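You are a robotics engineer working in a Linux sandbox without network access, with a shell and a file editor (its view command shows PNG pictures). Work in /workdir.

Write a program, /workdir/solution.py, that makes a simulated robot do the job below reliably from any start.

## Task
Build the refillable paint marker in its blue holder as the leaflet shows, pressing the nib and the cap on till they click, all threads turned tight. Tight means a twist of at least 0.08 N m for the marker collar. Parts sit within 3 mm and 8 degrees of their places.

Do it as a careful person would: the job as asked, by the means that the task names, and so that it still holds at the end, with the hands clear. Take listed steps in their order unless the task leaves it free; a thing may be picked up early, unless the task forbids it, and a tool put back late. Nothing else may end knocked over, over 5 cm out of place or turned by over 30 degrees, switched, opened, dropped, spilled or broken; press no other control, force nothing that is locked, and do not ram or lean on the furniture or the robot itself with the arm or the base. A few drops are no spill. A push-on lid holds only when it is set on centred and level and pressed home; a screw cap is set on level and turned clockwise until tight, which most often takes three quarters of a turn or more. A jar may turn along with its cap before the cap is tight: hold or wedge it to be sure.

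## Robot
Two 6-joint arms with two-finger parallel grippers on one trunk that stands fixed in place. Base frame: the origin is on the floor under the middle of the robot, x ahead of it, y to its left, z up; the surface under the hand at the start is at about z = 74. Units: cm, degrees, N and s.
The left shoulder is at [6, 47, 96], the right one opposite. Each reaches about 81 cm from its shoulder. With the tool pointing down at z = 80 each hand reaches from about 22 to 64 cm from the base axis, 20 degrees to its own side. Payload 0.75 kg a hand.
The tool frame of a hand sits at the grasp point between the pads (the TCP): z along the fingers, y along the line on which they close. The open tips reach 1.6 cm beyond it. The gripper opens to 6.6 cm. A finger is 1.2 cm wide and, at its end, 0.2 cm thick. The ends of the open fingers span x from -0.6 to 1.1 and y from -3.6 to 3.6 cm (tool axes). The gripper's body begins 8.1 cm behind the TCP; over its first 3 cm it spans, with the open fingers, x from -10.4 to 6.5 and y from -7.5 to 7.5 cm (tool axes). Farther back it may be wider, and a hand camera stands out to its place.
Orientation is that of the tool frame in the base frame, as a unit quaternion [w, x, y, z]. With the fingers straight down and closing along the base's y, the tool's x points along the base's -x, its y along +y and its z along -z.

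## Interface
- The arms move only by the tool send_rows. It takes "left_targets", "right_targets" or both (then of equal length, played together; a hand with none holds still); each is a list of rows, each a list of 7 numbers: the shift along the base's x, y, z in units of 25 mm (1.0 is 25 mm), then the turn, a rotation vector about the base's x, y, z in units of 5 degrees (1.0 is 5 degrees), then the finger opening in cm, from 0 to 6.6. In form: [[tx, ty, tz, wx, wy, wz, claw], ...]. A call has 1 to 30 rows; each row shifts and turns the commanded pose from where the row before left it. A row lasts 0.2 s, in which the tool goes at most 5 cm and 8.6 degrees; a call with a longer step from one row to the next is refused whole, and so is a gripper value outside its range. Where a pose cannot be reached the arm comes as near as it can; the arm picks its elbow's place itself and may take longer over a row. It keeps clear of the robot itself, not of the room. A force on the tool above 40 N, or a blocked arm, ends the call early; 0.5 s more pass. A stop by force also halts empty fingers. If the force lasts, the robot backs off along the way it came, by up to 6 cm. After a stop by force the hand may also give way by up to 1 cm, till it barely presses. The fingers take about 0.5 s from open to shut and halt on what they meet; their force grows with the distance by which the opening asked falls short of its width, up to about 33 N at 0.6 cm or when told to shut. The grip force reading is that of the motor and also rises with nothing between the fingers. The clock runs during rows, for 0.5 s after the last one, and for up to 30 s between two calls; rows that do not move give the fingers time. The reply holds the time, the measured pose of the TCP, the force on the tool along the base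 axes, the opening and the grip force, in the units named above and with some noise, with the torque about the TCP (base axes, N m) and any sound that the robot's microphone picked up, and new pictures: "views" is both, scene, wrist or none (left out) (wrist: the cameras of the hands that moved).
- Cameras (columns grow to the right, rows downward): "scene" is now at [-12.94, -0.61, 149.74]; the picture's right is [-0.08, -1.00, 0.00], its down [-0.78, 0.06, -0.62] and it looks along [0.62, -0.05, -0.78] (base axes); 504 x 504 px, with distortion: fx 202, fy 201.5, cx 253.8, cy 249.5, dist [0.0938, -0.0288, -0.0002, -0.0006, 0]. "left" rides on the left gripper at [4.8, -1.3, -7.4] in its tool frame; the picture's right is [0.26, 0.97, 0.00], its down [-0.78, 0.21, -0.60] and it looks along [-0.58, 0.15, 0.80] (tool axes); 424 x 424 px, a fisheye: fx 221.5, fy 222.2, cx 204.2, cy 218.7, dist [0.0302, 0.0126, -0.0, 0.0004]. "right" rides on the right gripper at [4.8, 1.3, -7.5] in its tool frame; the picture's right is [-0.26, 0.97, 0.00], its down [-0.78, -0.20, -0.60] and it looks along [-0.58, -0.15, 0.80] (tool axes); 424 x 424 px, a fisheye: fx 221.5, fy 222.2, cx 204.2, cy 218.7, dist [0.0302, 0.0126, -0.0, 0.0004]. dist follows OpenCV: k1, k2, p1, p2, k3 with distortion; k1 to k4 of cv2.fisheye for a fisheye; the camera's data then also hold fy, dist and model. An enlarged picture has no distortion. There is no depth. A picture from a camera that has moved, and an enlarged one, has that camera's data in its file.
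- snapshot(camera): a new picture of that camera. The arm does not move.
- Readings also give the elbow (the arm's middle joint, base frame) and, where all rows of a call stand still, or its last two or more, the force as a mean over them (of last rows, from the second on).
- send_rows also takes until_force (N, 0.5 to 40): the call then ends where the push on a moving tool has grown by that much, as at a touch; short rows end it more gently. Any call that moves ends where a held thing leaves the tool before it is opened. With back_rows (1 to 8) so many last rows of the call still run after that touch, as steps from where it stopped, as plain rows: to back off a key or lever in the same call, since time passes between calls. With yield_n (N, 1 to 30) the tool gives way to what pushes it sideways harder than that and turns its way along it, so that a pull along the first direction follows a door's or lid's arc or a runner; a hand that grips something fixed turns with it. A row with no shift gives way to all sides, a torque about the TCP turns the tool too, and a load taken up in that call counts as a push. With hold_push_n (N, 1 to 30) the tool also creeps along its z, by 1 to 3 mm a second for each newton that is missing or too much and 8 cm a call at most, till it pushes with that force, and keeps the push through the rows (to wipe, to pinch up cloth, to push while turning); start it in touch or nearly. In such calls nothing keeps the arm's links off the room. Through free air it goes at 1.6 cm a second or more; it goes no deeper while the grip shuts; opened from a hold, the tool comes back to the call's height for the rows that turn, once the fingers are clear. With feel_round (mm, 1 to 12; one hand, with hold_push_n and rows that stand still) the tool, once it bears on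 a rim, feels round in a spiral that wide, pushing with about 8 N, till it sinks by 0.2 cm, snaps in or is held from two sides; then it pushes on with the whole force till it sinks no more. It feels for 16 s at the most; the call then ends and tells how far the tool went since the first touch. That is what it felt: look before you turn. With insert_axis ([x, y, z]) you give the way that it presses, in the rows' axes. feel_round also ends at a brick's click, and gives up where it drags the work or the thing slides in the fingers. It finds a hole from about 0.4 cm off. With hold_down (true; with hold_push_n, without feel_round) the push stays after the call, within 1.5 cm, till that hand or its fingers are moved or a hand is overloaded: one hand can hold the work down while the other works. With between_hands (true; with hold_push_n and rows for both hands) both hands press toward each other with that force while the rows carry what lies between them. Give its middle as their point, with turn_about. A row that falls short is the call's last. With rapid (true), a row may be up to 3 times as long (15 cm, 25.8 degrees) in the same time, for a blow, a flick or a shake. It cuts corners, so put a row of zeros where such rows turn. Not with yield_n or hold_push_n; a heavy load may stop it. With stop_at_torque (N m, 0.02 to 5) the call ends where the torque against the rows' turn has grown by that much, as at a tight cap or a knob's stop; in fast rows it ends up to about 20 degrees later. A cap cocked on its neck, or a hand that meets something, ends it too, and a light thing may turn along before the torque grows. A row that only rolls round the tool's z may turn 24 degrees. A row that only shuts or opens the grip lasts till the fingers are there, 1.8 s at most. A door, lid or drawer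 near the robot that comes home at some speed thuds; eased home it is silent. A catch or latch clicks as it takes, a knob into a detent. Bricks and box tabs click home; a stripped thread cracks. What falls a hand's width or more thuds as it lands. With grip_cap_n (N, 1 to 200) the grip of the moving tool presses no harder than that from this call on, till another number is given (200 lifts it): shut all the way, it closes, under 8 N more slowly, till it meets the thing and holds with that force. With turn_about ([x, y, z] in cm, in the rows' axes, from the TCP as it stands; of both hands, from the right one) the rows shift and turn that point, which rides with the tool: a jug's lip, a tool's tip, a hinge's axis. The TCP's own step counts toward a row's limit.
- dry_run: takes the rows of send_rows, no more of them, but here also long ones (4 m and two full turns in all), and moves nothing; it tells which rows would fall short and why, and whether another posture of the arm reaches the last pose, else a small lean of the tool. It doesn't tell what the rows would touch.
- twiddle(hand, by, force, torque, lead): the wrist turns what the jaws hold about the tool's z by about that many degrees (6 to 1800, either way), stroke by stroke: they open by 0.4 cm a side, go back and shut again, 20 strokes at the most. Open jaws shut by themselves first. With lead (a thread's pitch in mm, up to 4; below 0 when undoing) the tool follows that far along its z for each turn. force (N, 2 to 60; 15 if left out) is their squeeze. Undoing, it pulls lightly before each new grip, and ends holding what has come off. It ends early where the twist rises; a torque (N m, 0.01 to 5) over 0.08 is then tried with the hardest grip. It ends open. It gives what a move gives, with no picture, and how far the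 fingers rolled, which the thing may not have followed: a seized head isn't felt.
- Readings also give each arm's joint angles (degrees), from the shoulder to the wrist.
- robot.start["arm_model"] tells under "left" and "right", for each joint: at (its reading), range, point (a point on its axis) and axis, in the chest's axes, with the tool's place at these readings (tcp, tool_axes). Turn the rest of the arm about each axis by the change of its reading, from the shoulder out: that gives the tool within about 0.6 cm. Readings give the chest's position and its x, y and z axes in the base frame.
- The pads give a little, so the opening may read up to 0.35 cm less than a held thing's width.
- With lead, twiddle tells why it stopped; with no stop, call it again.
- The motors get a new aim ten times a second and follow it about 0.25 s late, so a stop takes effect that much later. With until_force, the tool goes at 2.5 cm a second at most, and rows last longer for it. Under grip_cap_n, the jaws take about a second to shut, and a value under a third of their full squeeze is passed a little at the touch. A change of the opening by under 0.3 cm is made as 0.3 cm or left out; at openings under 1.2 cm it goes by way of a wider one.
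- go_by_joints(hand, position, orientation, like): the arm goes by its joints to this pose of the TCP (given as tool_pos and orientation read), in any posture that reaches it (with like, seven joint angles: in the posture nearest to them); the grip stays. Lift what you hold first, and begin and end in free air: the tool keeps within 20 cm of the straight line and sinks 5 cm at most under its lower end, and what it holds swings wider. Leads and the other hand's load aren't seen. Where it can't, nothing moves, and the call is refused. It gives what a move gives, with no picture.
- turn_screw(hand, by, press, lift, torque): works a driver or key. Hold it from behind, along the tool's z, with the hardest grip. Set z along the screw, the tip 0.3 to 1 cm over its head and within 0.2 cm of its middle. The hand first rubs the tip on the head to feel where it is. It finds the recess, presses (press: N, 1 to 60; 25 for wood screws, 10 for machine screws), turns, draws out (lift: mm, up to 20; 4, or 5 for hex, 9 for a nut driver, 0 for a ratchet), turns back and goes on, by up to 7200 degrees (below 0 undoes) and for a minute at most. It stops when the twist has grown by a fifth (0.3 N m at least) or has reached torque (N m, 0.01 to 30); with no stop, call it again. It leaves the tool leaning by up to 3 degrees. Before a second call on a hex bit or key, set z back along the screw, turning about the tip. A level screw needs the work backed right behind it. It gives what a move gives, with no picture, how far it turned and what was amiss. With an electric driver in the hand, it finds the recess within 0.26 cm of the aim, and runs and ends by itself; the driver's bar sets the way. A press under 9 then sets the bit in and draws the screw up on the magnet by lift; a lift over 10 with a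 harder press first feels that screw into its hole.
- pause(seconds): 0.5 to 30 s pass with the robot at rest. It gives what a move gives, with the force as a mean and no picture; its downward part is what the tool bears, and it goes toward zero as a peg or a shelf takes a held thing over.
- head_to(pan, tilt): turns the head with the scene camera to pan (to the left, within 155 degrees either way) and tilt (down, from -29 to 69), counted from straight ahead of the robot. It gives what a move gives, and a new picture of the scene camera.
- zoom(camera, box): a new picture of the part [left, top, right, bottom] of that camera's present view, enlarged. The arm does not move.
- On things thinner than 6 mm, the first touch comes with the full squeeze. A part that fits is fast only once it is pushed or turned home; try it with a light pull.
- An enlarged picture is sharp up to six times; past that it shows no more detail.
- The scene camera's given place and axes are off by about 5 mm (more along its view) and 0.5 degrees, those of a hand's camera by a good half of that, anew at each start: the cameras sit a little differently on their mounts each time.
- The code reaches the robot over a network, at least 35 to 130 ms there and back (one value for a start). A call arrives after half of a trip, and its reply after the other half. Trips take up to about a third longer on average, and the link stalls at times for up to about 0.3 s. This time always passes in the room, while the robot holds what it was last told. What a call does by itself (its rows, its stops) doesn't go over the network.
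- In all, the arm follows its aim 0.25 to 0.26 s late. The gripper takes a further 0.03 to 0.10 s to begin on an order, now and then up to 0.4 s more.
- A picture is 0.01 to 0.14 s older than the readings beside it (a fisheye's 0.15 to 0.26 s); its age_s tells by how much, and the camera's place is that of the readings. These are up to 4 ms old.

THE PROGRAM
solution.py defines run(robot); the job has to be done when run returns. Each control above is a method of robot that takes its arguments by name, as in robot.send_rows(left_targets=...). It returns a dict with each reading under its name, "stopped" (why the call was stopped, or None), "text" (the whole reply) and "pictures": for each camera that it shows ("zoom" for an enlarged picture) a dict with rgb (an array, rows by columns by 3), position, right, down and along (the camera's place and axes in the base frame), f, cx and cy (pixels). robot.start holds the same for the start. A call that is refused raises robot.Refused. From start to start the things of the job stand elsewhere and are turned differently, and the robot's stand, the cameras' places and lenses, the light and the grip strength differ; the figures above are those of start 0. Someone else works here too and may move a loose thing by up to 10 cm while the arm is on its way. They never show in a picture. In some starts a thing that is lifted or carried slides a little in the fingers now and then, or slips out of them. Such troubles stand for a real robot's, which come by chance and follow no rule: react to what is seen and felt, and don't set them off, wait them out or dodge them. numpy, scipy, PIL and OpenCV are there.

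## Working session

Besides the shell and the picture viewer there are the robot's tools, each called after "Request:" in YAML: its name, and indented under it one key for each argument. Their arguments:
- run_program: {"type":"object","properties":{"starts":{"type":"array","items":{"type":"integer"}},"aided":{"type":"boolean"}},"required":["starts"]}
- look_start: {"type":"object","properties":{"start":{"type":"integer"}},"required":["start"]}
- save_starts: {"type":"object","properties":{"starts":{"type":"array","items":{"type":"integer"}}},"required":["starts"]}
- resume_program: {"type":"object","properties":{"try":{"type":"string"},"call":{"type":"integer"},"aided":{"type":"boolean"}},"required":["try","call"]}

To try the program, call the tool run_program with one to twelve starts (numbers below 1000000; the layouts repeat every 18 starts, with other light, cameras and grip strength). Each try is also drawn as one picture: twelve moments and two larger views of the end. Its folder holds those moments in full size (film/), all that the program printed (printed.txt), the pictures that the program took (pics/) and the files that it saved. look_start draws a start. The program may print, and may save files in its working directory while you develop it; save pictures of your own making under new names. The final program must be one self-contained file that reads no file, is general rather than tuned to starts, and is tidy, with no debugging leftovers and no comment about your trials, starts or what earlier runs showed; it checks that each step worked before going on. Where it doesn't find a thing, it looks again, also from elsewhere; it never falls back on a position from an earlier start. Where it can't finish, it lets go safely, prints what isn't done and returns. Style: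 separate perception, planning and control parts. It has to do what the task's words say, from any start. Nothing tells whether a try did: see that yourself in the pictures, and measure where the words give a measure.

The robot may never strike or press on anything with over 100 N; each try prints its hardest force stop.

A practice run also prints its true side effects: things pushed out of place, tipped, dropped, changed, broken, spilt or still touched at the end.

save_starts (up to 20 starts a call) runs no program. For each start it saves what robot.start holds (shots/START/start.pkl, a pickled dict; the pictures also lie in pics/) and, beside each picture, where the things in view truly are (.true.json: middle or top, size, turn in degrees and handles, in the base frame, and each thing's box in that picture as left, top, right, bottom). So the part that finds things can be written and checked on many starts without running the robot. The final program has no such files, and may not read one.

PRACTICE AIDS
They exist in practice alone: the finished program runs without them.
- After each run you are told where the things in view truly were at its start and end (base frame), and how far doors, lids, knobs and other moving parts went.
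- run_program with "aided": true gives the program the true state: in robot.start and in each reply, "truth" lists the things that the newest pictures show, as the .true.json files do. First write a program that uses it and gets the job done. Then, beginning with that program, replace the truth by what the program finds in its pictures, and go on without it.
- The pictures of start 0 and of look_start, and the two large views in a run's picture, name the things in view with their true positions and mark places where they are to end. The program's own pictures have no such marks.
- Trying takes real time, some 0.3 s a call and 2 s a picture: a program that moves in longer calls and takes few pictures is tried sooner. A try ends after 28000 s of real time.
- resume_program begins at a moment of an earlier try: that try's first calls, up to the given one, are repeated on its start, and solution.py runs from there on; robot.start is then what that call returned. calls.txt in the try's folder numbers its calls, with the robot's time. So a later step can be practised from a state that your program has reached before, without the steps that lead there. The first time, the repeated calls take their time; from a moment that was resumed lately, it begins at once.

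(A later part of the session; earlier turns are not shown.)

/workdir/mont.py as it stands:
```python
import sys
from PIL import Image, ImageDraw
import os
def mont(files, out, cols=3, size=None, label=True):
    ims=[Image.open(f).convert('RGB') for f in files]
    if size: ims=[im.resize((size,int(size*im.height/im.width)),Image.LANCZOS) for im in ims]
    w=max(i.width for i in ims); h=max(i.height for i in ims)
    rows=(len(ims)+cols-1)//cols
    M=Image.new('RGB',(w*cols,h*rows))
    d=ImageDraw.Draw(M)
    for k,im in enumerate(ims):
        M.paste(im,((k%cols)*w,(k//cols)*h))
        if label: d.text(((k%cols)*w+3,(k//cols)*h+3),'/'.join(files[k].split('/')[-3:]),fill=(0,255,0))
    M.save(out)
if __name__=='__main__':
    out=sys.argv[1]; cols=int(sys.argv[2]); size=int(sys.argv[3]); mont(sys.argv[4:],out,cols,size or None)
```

View /workdir/tmp/m.png

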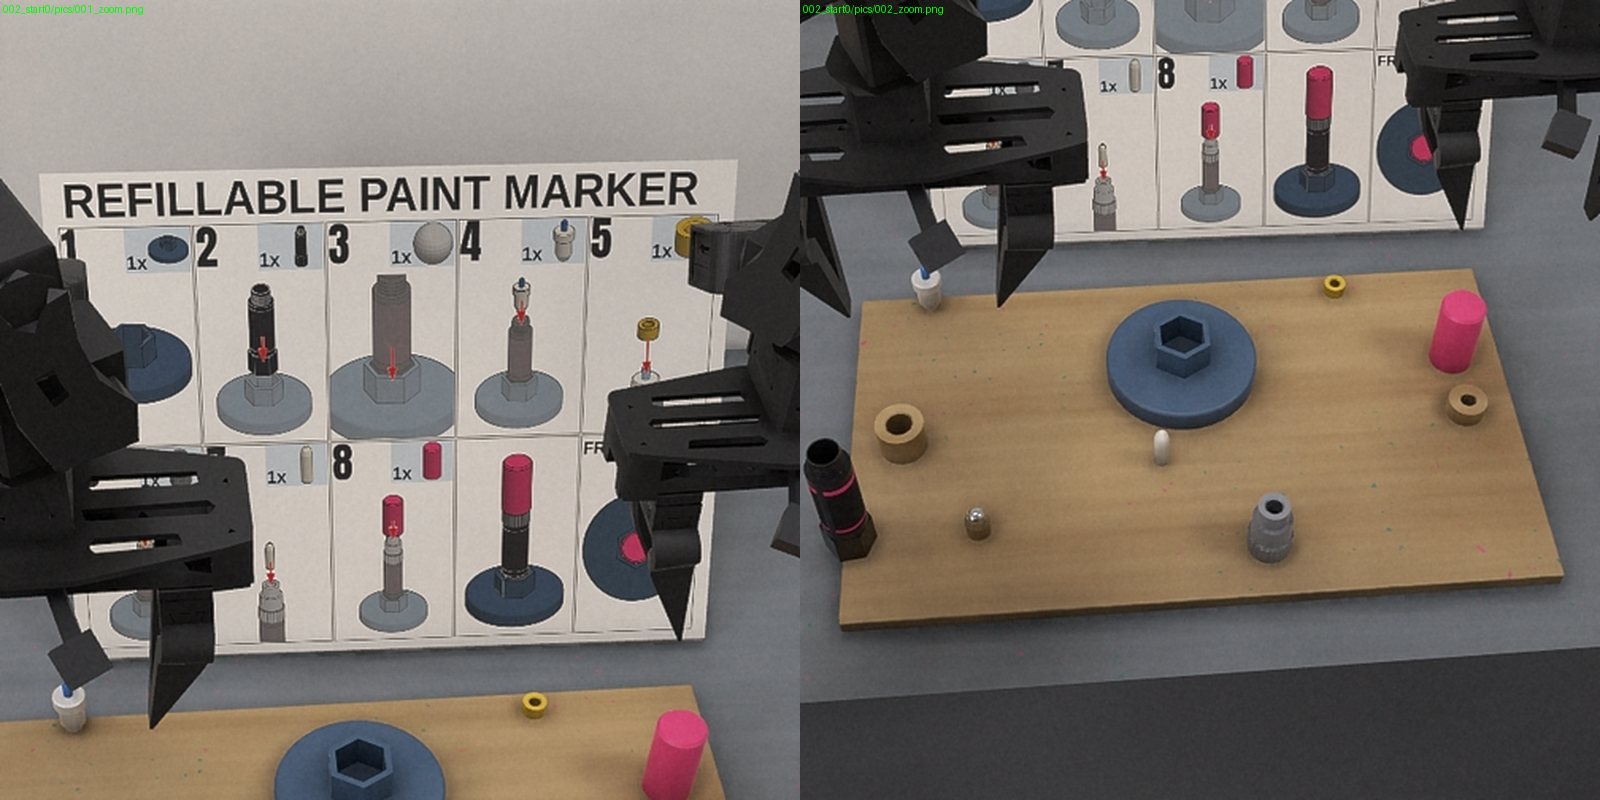

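View /workdir/tmp/m2.png

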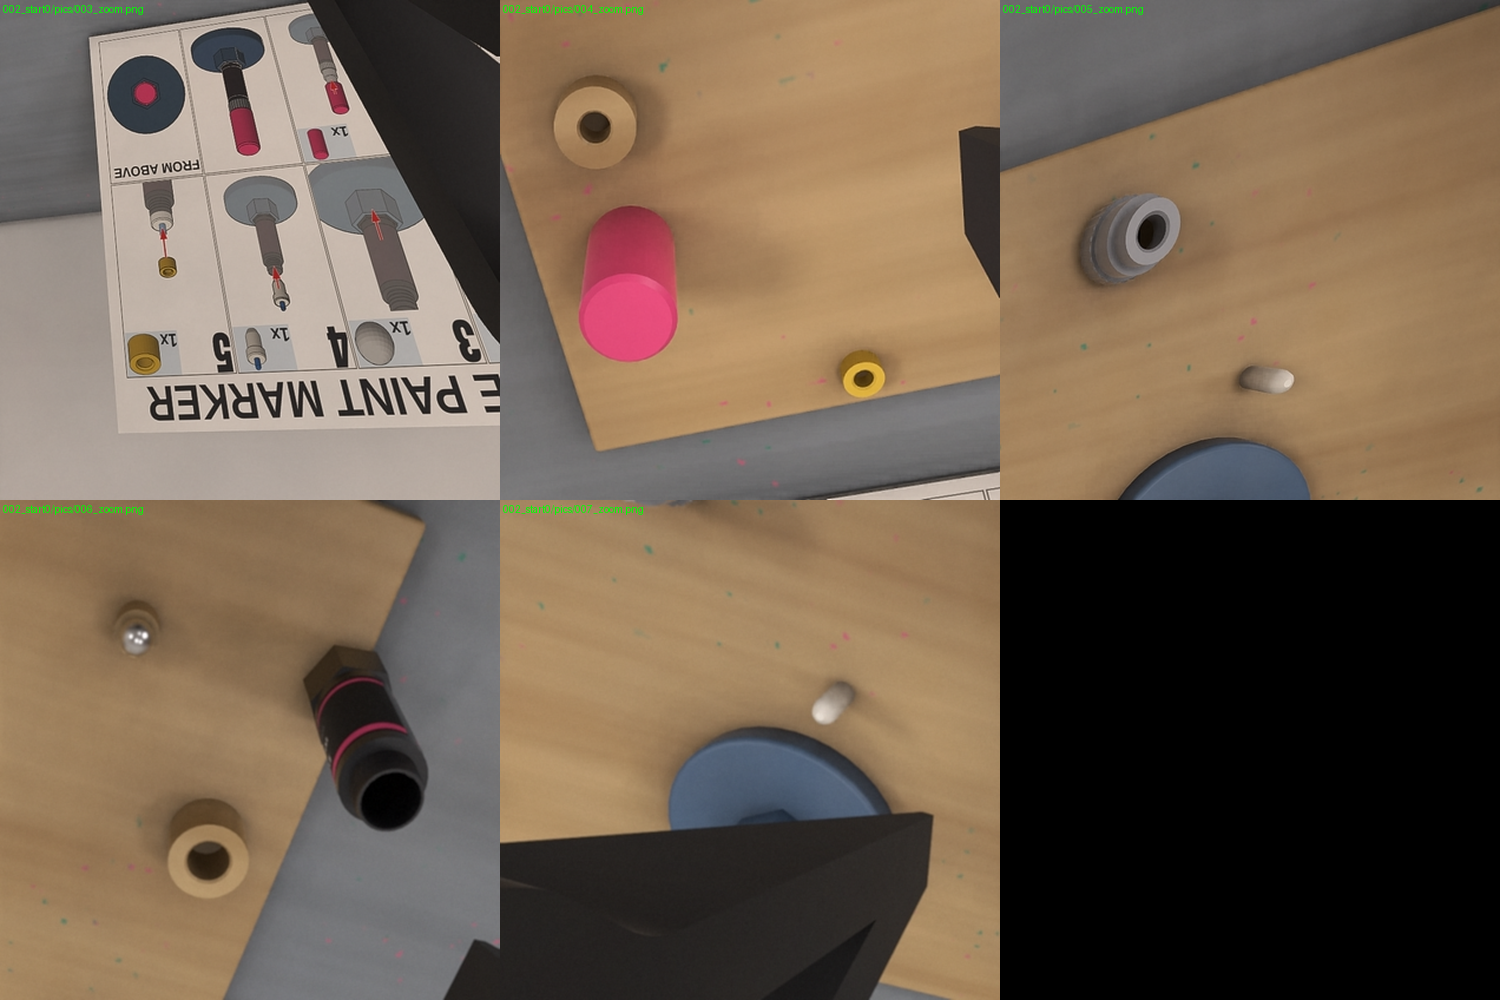

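```bash
cd /workdir && python3 - <<'EOF'
import json,pickle
for s in range(18):
    t=json.load(open(f'shots/{s}/pics/000_scene.true.json'))['things']
    d=pickle.load(open(f'shots/{s}/start.pkl','rb'))
    print(s, 'L',d['left_tool_pos'],'R',d['right_tool_pos'],'head',d['head pan, tilt'],'chest',d['chest position'], d['pictures']['scene']['position'], d['pictures']['scene']['f'],d['pictures']['left']['f'], d['pictures']['scene']['rgb'].shape, d['pictures']['left']['rgb'].shape)
    print('   ', '; '.join(f"{x['name'].split()[-1]} {x['centre']} y{x['yaw']:.0f} t{x['tilt']}" for x in t))
EOF
python3 - <<'EOF'
from PIL import Image
M=Image.new('RGB',(6*330,3*300))
for s in range(18):
    im=Image.open(f'/workdir/shots/{s}/pics/000_scene.png').crop((170,150,335,300)).resize((330,300),Image.LANCZOS)
    M.paste(im,((s%6)*330,(s//6)*300))
M.save('/workdir/tmp/m.png')
EOF
```

```text
0 L [27.97, 7.13, 104.45] R [34.48, -23.55, 101.18] head [-4.5, 51.4] chest [0.0, -0.0, 95.98] [-12.94  -0.61 149.74] 202.0 221.5 (504, 504, 3) (424, 424, 3)
    barrel [32.3, 14.5, 80.1] y68 t0; ball [32.5, 6.5, 76.8] y90 t0; valve [51.7, 10.0, 77.2] y74 t0; ring [50.9, -19.3, 75.6] y-134 t0; collar [30.1, -11.8, 77.4] y-166 t0; nib [36.9, -5.5, 76.8] y159 t0; cap [44.2, -26.5, 78.0] y100 t0; holder [44.5, -7.5, 77.1] y-90 t0; board [39.5, -7.5, 75.8] y-90 t0; leaflet [67.2, -11.3, 87.3] y-91 t0
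1 L [32.19, 14.58, 104.73] R [36.06, -21.01, 102.09] head [-11.8, 59.4] chest [0.0, 0.01, 96.01] [-13.93  -1.41 148.72] 245.7 221.5 (504, 504, 3) (424, 424, 3)
    barrel [48.6, -7.7, 80.1] y-128 t0; ball [37.5, 16.5, 76.8] y90 t0; valve [37.8, -10.7, 77.2] y-43 t0; ring [47.2, -18.8, 75.6] y10 t0; collar [55.4, -9.3, 77.4] y8 t0; nib [50.5, -21.3, 75.6] y0 t0; cap [42.8, 11.8, 78.0] y92 t0; board [44.5, 2.5, 75.8] y-90 t0; holder [49.5, 2.5, 77.1] y-90 t0
2 L [26.75, 10.98, 107.79] R [36.49, -20.1, 103.42] head [8.4, 47.3] chest [0.01, 0.0, 96.0] [-12.61   1.19 150.31] 223.5 221.5 (504, 504, 3) (424, 424, 3)
    barrel [38.0, 28.9, 75.5] y-177 t93; ball [32.5, 11.5, 76.8] y90 t0; valve [45.7, 7.8, 77.2] y51 t0; ring [33.6, -0.4, 75.6] y148 t0; collar [55.0, -6.7, 75.3] y95 t93; nib [39.0, -26.5, 75.6] y-149 t0; cap [55.7, -26.2, 75.5] y-119 t89; holder [44.5, -2.5, 77.1] y-90 t0; board [39.5, -2.5, 75.8] y-90 t0
3 L [27.39, 9.22, 107.26] R [32.72, -13.11, 100.38] head [2.1, 50.3] chest [0.01, -0.02, 96.0] [-12.8    0.28 149.9 ] 245.5 221.5 (504, 504, 3) (424, 424, 3)
    barrel [49.7, -19.3, 80.1] y59 t0; ball [37.5, 11.5, 76.8] y90 t0; valve [58.4, 15.5, 76.0] y-33 t0; ring [50.0, 9.2, 75.6] y-73 t0; collar [36.0, 7.0, 77.4] y-153 t0; nib [41.9, -3.1, 76.8] y-38 t0; cap [51.7, -13.2, 78.0] y-45 t0; board [44.5, -2.5, 75.8] y-90 t0; holder [49.5, -2.5, 77.1] y-90 t0; leaflet [71.3, -1.6, 87.3] y-90 t0
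4 L [33.91, 9.74, 100.16] R [32.96, -12.56, 101.19] head [-14.2, 48.3] chest [-0.01, 0.01, 96.01] [-12.85  -1.99 150.19] 197.8 221.5 (504, 504, 3) (424, 424, 3)
    barrel [56.4, -7.3, 80.1] y127 t0; ball [37.5, 16.5, 76.8] y90 t0; valve [37.8, 5.2, 77.2] y54 t0; ring [50.3, -13.5, 75.6] y-24 t0; collar [47.2, -23.4, 75.3] y-5 t97; nib [36.6, -9.2, 76.8] y97 t0; cap [35.3, 11.4, 78.0] y-8 t0; board [44.5, 2.5, 75.8] y-90 t0; holder [49.5, 2.5, 77.1] y-90 t0
5 L [36.35, 27.04, 108.96] R [28.3, -5.53, 105.75] head [28.2, 52.1] chest [0.0, -0.03, 95.98] [-13.91   3.65 149.65] 230.2 221.5 (504, 504, 3) (424, 424, 3)
    barrel [32.1, 19.9, 80.1] y-126 t0; ball [32.5, 31.5, 76.8] y90 t0; valve [45.0, 5.6, 77.2] y86 t0; ring [38.7, 5.4, 75.6] y78 t0; collar [35.9, 13.4, 77.4] y147 t0; nib [35.8, 0.3, 76.8] y100 t0; cap [50.0, 7.3, 78.0] y128 t0; holder [44.5, 17.5, 77.1] y-90 t0; board [39.5, 17.5, 75.8] y-90 t0; leaflet [67.2, 21.5, 87.3] y-81 t0
6 L [32.46, 14.0, 105.85] R [33.08, -12.29, 102.01] head [10.3, 43.8] chest [-0.02, -0.0, 96.0] [-12.36   1.52 150.84] 230.8 221.5 (504, 504, 3) (424, 424, 3)
    barrel [38.1, 6.0, 80.1] y-49 t0; ball [32.5, 6.5, 76.8] y90 t0; valve [36.4, 0.7, 77.2] y130 t0; ring [53.5, 2.9, 74.4] y-74 t0; collar [35.1, -3.5, 77.4] y93 t0; nib [37.5, -14.7, 76.8] y126 t0; cap [45.3, 2.0, 78.0] y-70 t0; board [39.5, -7.5, 75.8] y-90 t0; holder [44.5, -7.5, 77.1] y-90 t0; leaflet [69.6, 2.7, 87.3] y-95 t0
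7 L [30.88, 17.24, 107.53] R [33.26, -11.61, 101.94] head [-5.7, 60.5] chest [0.0, 0.0, 96.0] [-13.95  -0.68 148.59] 198.7 221.5 (504, 504, 3) (424, 424, 3)
    barrel [32.6, -5.2, 80.1] y-84 t0; ball [27.5, 21.5, 76.8] y90 t0; valve [30.6, 14.4, 77.2] y96 t0; ring [46.6, 17.5, 75.6] y-2 t0; collar [27.2, -2.4, 77.4] y-33 t0; nib [35.4, 15.1, 76.8] y17 t0; cap [44.0, -4.4, 78.0] y9 t0; holder [39.5, 7.5, 77.1] y-90 t0; board [34.5, 7.5, 75.8] y-90 t0; leaflet [67.8, 12.0, 87.3] y-75 t0
8 L [35.19, 22.55, 105.3] R [34.64, -6.14, 96.46] head [5.5, 50.0] chest [-0.0, -0.0, 95.97] [-12.82   0.75 149.93] 227.4 221.5 (504, 504, 3) (424, 424, 3)
    barrel [36.3, 21.6, 80.1] y24 t0; ball [32.5, 26.5, 76.8] y90 t0; valve [34.3, 9.2, 77.2] y-54 t0; ring [44.5, 30.8, 75.6] y-12 t0; collar [57.5, -3.9, 75.3] y-75 t94; cap [45.5, -0.3, 78.0] y54 t0; board [39.5, 12.5, 75.8] y-90 t0; holder [44.5, 12.5, 77.1] y-90 t0; leaflet [73.2, 23.6, 87.3] y-94 t0
9 L [40.26, 10.57, 96.48] R [32.64, -13.41, 102.85] head [8.7, 49.0] chest [-0.01, -0.0, 96.01] [-12.77   1.22 150.08] 237.8 221.5 (504, 504, 3) (424, 424, 3)
    barrel [38.8, -8.4, 80.1] y124 t0; ball [32.5, 16.5, 76.8] y90 t0; valve [34.7, 27.4, 75.0] y-128 t82; ring [30.9, -3.5, 75.6] y63 t0; collar [31.5, -15.3, 77.4] y106 t0; nib [29.5, -0.8, 76.8] y-178 t0; cap [56.8, -20.0, 75.5] y85 t89; holder [44.5, 2.5, 77.1] y-90 t0; board [39.5, 2.5, 75.8] y-90 t0; leaflet [73.2, 10.8, 87.3] y-83 t0
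10 L [40.28, 27.95, 104.36] R [34.81, -4.94, 96.45] head [11.3, 54.7] chest [0.01, -0.01, 95.99] [-13.4    1.45 149.3 ] 198.2 221.5 (504, 504, 3) (424, 424, 3)
    barrel [35.9, -1.2, 80.1] y1 t0; ball [32.5, 21.5, 76.8] y90 t0; valve [52.4, 8.7, 77.2] y151 t0; ring [29.8, -3.0, 75.6] y101 t0; collar [50.5, 24.3, 77.4] y120 t0; nib [32.5, 2.2, 76.8] y59 t0; cap [35.3, 12.7, 78.0] y-53 t0; board [39.5, 7.5, 75.8] y-90 t0; holder [44.5, 7.5, 77.1] y-90 t0; leaflet [72.7, 7.7, 87.3] y-103 t0
11 L [37.68, 17.81, 99.74] R [26.13, -12.12, 109.49] head [12.2, 52.4] chest [-0.01, -0.01, 96.01] [-13.19   1.63 149.61] 237.9 221.5 (504, 504, 3) (424, 424, 3)
    barrel [52.5, -4.9, 75.4] y-127 t90; ball [27.5, 21.5, 76.8] y90 t0; valve [38.0, 28.0, 77.2] y49 t0; ring [31.3, -17.1, 74.4] y-106 t180; collar [31.9, -5.5, 77.4] y-99 t0; nib [48.9, 12.9, 75.6] y57 t0; cap [37.6, -18.8, 75.5] y-1 t90; holder [39.5, 7.5, 77.1] y-90 t0; board [34.5, 7.5, 75.8] y-90 t0; leaflet [65.5, 5.2, 87.3] y-80 t0
12 L [37.34, 27.35, 101.77] R [34.35, -7.7, 100.1] head [13.1, 50.1] chest [0.01, -0.0, 95.99] [-12.98   1.79 149.93] 226.5 221.5 (504, 504, 3) (424, 424, 3)
    barrel [35.8, 27.6, 80.1] y-163 t0; ball [37.5, 21.5, 76.8] y90 t0; valve [58.4, 24.3, 76.0] y124 t0; ring [55.7, -13.1, 75.6] y173 t0; collar [43.8, -1.8, 77.4] y18 t0; nib [56.9, 19.0, 76.8] y-162 t0; cap [35.1, -16.5, 76.8] y-77 t0; board [44.5, 7.5, 75.8] y-90 t0; holder [49.5, 7.5, 77.1] y-90 t0
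13 L [37.38, 18.48, 99.54] R [32.74, -13.08, 100.56] head [2.5, 46.9] chest [-0.02, 0.0, 96.01] [-12.49   0.37 150.38] 225.3 221.5 (504, 504, 3) (424, 424, 3)
    barrel [29.6, 22.8, 80.1] y-110 t0; ball [27.5, 16.5, 76.8] y90 t0; valve [27.7, 11.7, 77.2] y-103 t0; ring [35.9, -7.3, 75.6] y100 t0; collar [43.8, -14.2, 77.4] y50 t0; nib [35.1, 13.2, 76.8] y-91 t0; cap [44.8, -23.4, 75.5] y-3 t90; holder [39.5, 2.5, 77.1] y-90 t0; board [34.5, 2.5, 75.8] y-90 t0; leaflet [64.1, 14.0, 87.3] y-101 t0
14 L [36.76, 34.31, 109.65] R [28.74, -1.82, 105.33] head [21.6, 64.7] chest [-0.01, -0.01, 96.01] [-14.88   2.3  148.11] 227.8 221.5 (504, 504, 3) (424, 424, 3)
    barrel [30.8, 38.3, 75.4] y-86 t90; ball [27.5, 21.5, 76.8] y90 t0; valve [47.3, 22.4, 77.2] y-100 t0; ring [29.3, 10.9, 75.6] y-123 t0; collar [26.8, -11.4, 77.4] y2 t0; nib [48.7, -7.9, 75.6] y-76 t0; cap [28.6, 6.4, 78.0] y-134 t0; holder [39.5, 7.5, 77.1] y-90 t0; board [34.5, 7.5, 75.8] y-90 t0; leaflet [61.6, 5.2, 87.3] y-90 t0
15 L [33.08, 31.84, 98.94] R [28.82, -1.79, 105.39] head [20.8, 62.2] chest [0.0, -0.0, 96.01] [-14.56   2.33 148.39] 198.4 221.5 (504, 504, 3) (424, 424, 3)
    barrel [48.7, 32.4, 80.1] y132 t0; ball [32.5, 26.5, 76.8] y90 t0; valve [55.4, 23.8, 75.0] y98 t82; ring [40.2, 2.0, 75.6] y44 t0; collar [37.3, -2.1, 77.4] y-157 t0; nib [29.8, 20.7, 76.8] y-172 t0; cap [30.3, 15.0, 78.0] y-33 t0; board [39.5, 12.5, 75.8] y-90 t0; holder [44.5, 12.5, 77.1] y-90 t0
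16 L [36.33, 20.58, 105.27] R [27.87, -7.31, 105.81] head [15.4, 44.3] chest [0.01, 0.01, 96.01] [-12.57   2.23 150.75] 206.8 221.5 (504, 504, 3) (424, 424, 3)
    barrel [31.8, 2.0, 80.1] y-95 t0; ball [32.5, 21.5, 76.8] y90 t0; valve [29.2, 25.2, 77.2] y143 t0; ring [46.0, -2.6, 75.6] y-44 t0; collar [36.6, 20.4, 77.4] y-51 t0; nib [52.1, 5.2, 76.8] y-112 t0; cap [47.2, -17.8, 75.5] y-180 t89; holder [44.5, 7.5, 77.1] y-90 t0; board [39.5, 7.5, 75.8] y-90 t0
17 L [46.19, 34.52, 98.69] R [33.5, -10.8, 102.13] head [14.7, 48.9] chest [0.01, -0.01, 96.02] [-12.93   2.03 150.1 ] 201.6 221.5 (504, 504, 3) (424, 424, 3)
    barrel [51.9, 23.5, 80.1] y-156 t0; ball [32.5, 16.5, 76.8] y90 t0; valve [40.1, 26.1, 76.0] y-82 t0; ring [46.6, -12.2, 75.6] y95 t0; collar [36.3, -2.6, 77.4] y-178 t0; nib [47.7, -6.7, 76.8] y82 t0; cap [30.6, -13.9, 78.0] y14 t0; board [39.5, 2.5, 75.8] y-90 t0; holder [44.5, 2.5, 77.1] y-90 t0
```

View /workdir/tmp/m.png

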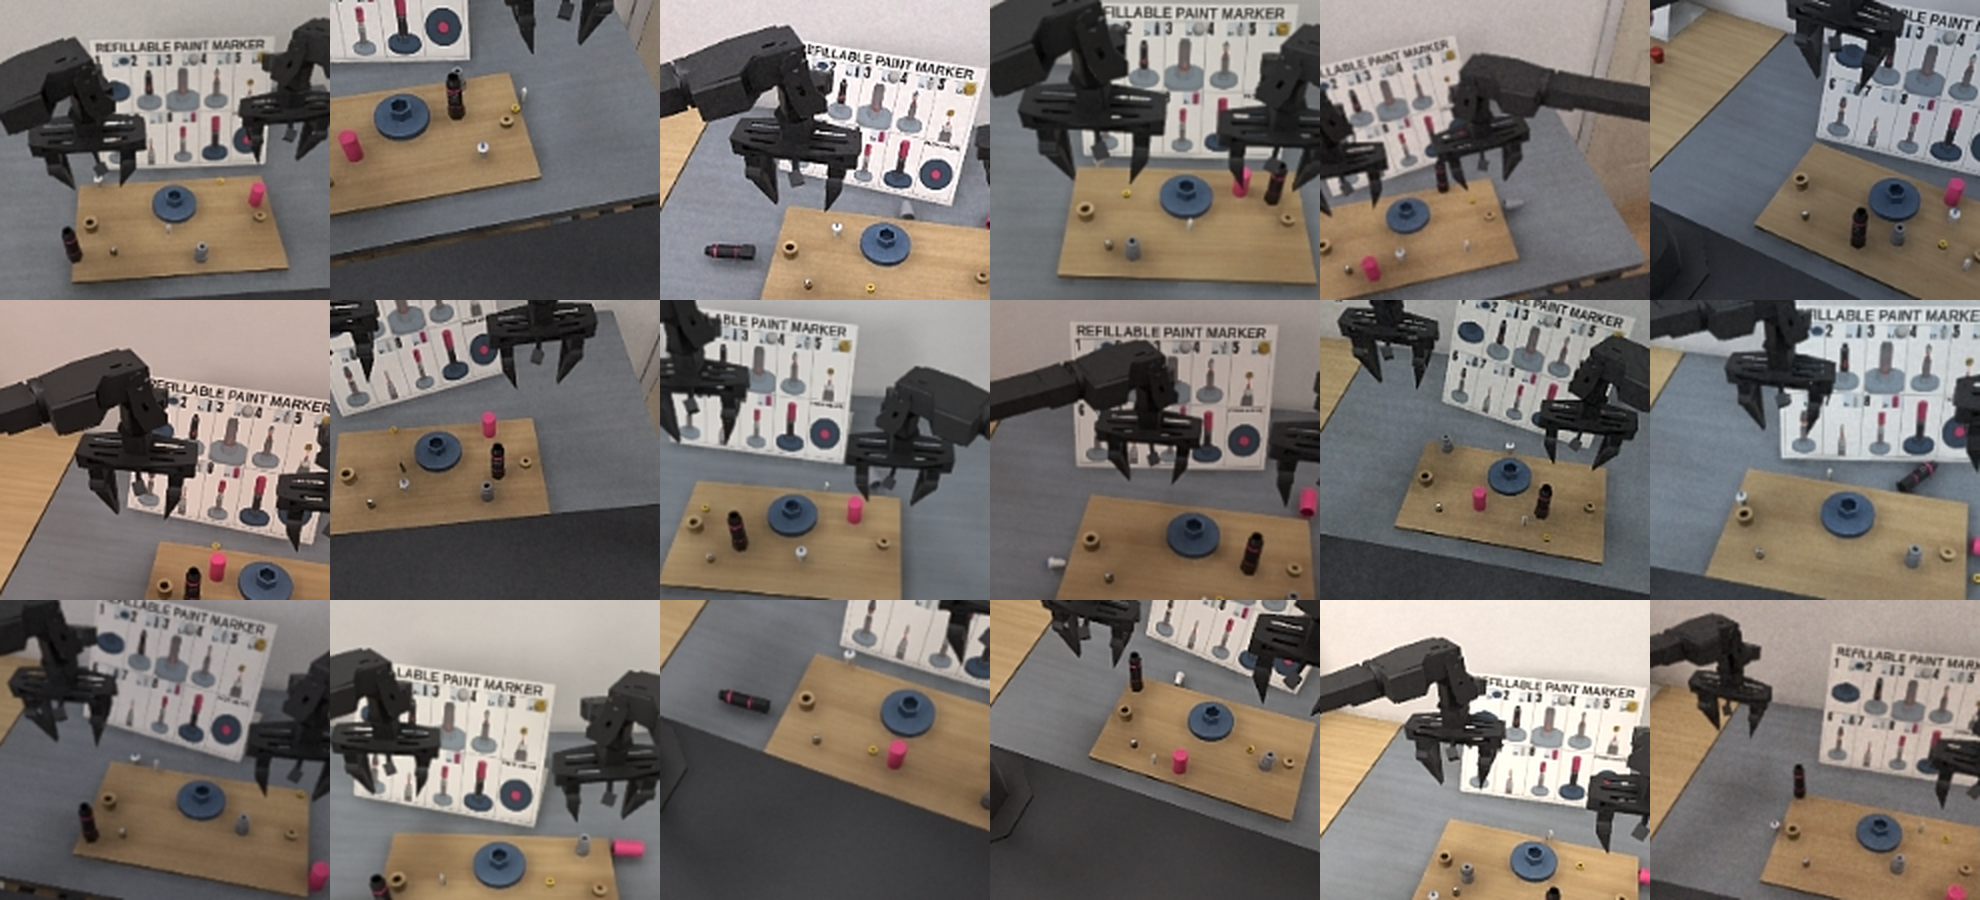

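```bash
cd /workdir && cat > solution.py <<'EOF'
import numpy as np, pickle, os, sys, time
from scipy.spatial.transform import Rotation as Rot
np.set_printoptions(precision=2, suppress=True)
def rq(q): return Rot.from_quat([q[1],q[2],q[3],q[0]])
def run(robot):
    print(os.getcwd(), os.listdir('.'), os.path.exists('/workdir/mont.py'), os.cpu_count())
    r = robot.start
    cmd = np.array(r['right_tool_pos']); R0 = rq(r['right_orientation'])
    def mv(d, n=1, w=(0,0,0), still=0, tag='', **kw):
        nonlocal cmd
        rows=[list(np.array(d)/2.5/n)+list(np.array(w)/5/n)+[6.6]]*n+[[0]*6+[6.6]]*still
        r=robot.send_rows(right_targets=rows, **kw)
        cmd=cmd+d
        p=np.array(r['right_tool_pos'])
        print(tag, np.array(d), 'read',p,'err',p-cmd,'rot',np.degrees((rq(r['right_orientation'])*R0.inv()).as_rotvec()),'F',r['right_wrist_force'],'M',r['right_moment'],r['right_joint angles'],r['clock'],r['stopped'])
        return r
    r=mv([0,0,0]); print(r['text']); print(r.keys())
    mv([0,0,0],5)
    mv([8,5,-10],10)
    mv([0,0,0],1)
    mv([0,0,0],5)
    for ax in range(3):
        for s in (1,-1):
            for k in range(10):
                d=np.zeros(3); d[ax]=0.1*s
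                mv(d)
    r=robot.dry_run(right_targets=[[8,8,0,0,0,0,6.6]]); print(r)
    r=robot.pause(seconds=1); print(r['text'])
EOF
```

```text
(no output)
```

Request:
run_program:
  starts: [0]

```text
start 0: the program ran to its end; ended at 59 s after 67 calls; force stops 0; side effects: none; picture: runs/003_start0/film.png
truly, at the start (base frame, cm): marker barrel middle [32.3, 14.5, 80.1], turned 68.0 degrees; mixing ball middle [32.5, 6.5, 76.8], turned 90.0 degrees; marker valve middle [51.7, 10.0, 77.2], turned 74.0 degrees; foam ring middle [50.9, -19.3, 75.6], turned -134.0 degrees; marker collar middle [30.1, -11.8, 77.4], turned -166.0 degrees; felt nib middle [36.9, -5.5, 76.8], turned 159.0 degrees; broad marker cap middle [44.2, -26.5, 78.0], turned 100.0 degrees; marker holder middle [44.5, -7.5, 77.1], turned -90.0 degrees; marker parts board middle [39.5, -7.5, 75.8], turned -90.0 degrees; marker leaflet middle [67.2, -11.3, 87.3], turned -91.0 degrees
truly, at the end (base frame, cm): marker barrel middle [32.3, 14.5, 80.1], turned 68.0 degrees; mixing ball middle [32.5, 6.5, 76.8], turned 90.0 degrees; marker valve middle [51.7, 10.0, 77.2], turned 74.0 degrees; foam ring middle [50.9, -19.3, 75.6], turned -134.0 degrees; marker collar middle [30.1, -11.8, 77.4], turned -166.0 degrees; felt nib middle [36.9, -5.5, 76.8], turned 159.0 degrees; broad marker cap middle [44.2, -26.5, 78.0], turned 100.0 degrees; marker holder middle [44.5, -7.5, 77.1], turned -90.0 degrees; marker parts board middle [39.5, -7.5, 75.8], turned -90.0 degrees; marker leaflet middle [67.2, -11.3, 87.3], turned -91.0 degrees
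.4, 0.0, 83.3, 0.1, 73.3, 37.9] 51.6 None
 [ 0.   0.  -0.1] read [ 42.19 -18.63  91.  ] err [-0.29 -0.08 -0.78] rot [-0.69  0.92 -0.  ] F [2.3, 1.7, -0.6] M [-0.1, 0.11, -0.02] [38.1, 25.3, 0.0, 83.3, 0.1, 73.2, 37.9] 52.6 None
 [ 0.   0.  -0.1] read [ 42.24 -18.6   91.01] err [-0.24 -0.05 -0.67] rot [-0.57  0.69  0.  ] F [2.6, 2.5, -0.3] M [-0.1, 0.14, 0.02] [38.1, 25.3, 0.0, 83.3, 0.1, 73.0, 37.9] 53.4 None
 [ 0.   0.  -0.1] read [ 42.29 -18.54  90.99] err [-0.19  0.01 -0.59] rot [-0.46  0.69 -0.  ] F [3.8, 2.1, 0.6] M [-0.12, 0.11, 0.02] [38.1, 25.3, 0.0, 83.3, 0.1, 72.8, 37.9] 54.2 None
 [ 0.   0.  -0.1] read [ 42.32 -18.52  90.99] err [-0.16  0.03 -0.49] rot [-0.34  0.57 -0.  ] F [4.9, 3.6, -0.6] M [-0.12, 0.15, -0.03] [38.1, 25.3, 0.0, 83.4, 0.1, 72.7, 37.9] 55.0 None
 [ 0.   0.  -0.1] read [ 42.36 -18.51  91.01] err [-0.12  0.04 -0.37] rot [-0.23  0.46 -0.  ] F [4.1, 3.1, 0.8] M [-0.09, 0.14, -0.02] [38.1, 25.3, 0.0, 83.4, 0.1, 72.6, 37.9] 55.9 None
 [ 0.   0.  -0.1] read [ 42.35 -18.53  90.91] err [-0.13  0.02 -0.37] rot [-0.23  0.34 -0.  ] F [4.2, 3.6, 1.3] M [-0.08, 0.09, 0.03] [38.1, 25.3, 0.0, 83.6, 0.1, 72.3, 37.9] 56.7 None
 [ 0.   0.  -0.1] read [ 42.36 -18.53  90.87] err [-0.12  0.02 -0.31] rot [-0.11  0.34 -0.  ] F [4.2, 2.3, 1.0] M [-0.14, 0.12, 0.01] [38.1, 25.3, 0.0, 83.7, 0.1, 72.2, 37.9] 57.5 None
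{'stopped': None, 'text': 'right hand would fall short: row 1 (row 1: the arm is stretched; short by 16.0 cm and 0.0 degrees; no clear posture reaches the last pose from here)', 'right hand would fall short': 'row 1 (row 1: the arm is stretched; short by 16.0 cm and 0.0 degrees; no clear posture reaches the last pose from here)', 'pictures': {}}
clock: 59.2
left_tool_pos: [27.95, 7.14, 104.41]
left_orientation: [-0.005, 0.002, 1.0, 0.007]
left_wrist_force: [0.3, 0.5, -0.2]
left_mean force: [0.08, -0.08, -0.04]
left_moment: [-0.02, -0.01, 0.01]
left_gripper_width: 6.6
left_gripper_force: 0.0
left_joint angles: [61.1, 20.1, 0.0, 65.5, 0.2, 95.3, 60.9]
left_elbow: [13.69, 33.1, 122.09]
right_tool_pos: [42.33, -18.51, 90.84]
right_orientation: [-0.008, -0.001, 1.0, -0.005]
right_wrist_force: [3.4, 2.7, 0.0]
right_mean force: [3.68, 2.88, 0.87]
right_moment: [-0.09, 0.13, 0.01]
right_gripper_width: 6.6
right_gripper_force: 0.0
right_joint angles: [38.1, 25.3, 0.0, 83.7, 0.1, 72.1, 37.9]
right_elbow: [20.3, -35.8, 120.6]
chest position: [0.0, -0.0, 95.98]
chest axes: [[1.0, 0.0, 0.0], [0.0, 1.0, 0.0], [0.0, 0.0, 1.0]]
head pan, tilt: [-4.5, 51.4]
```

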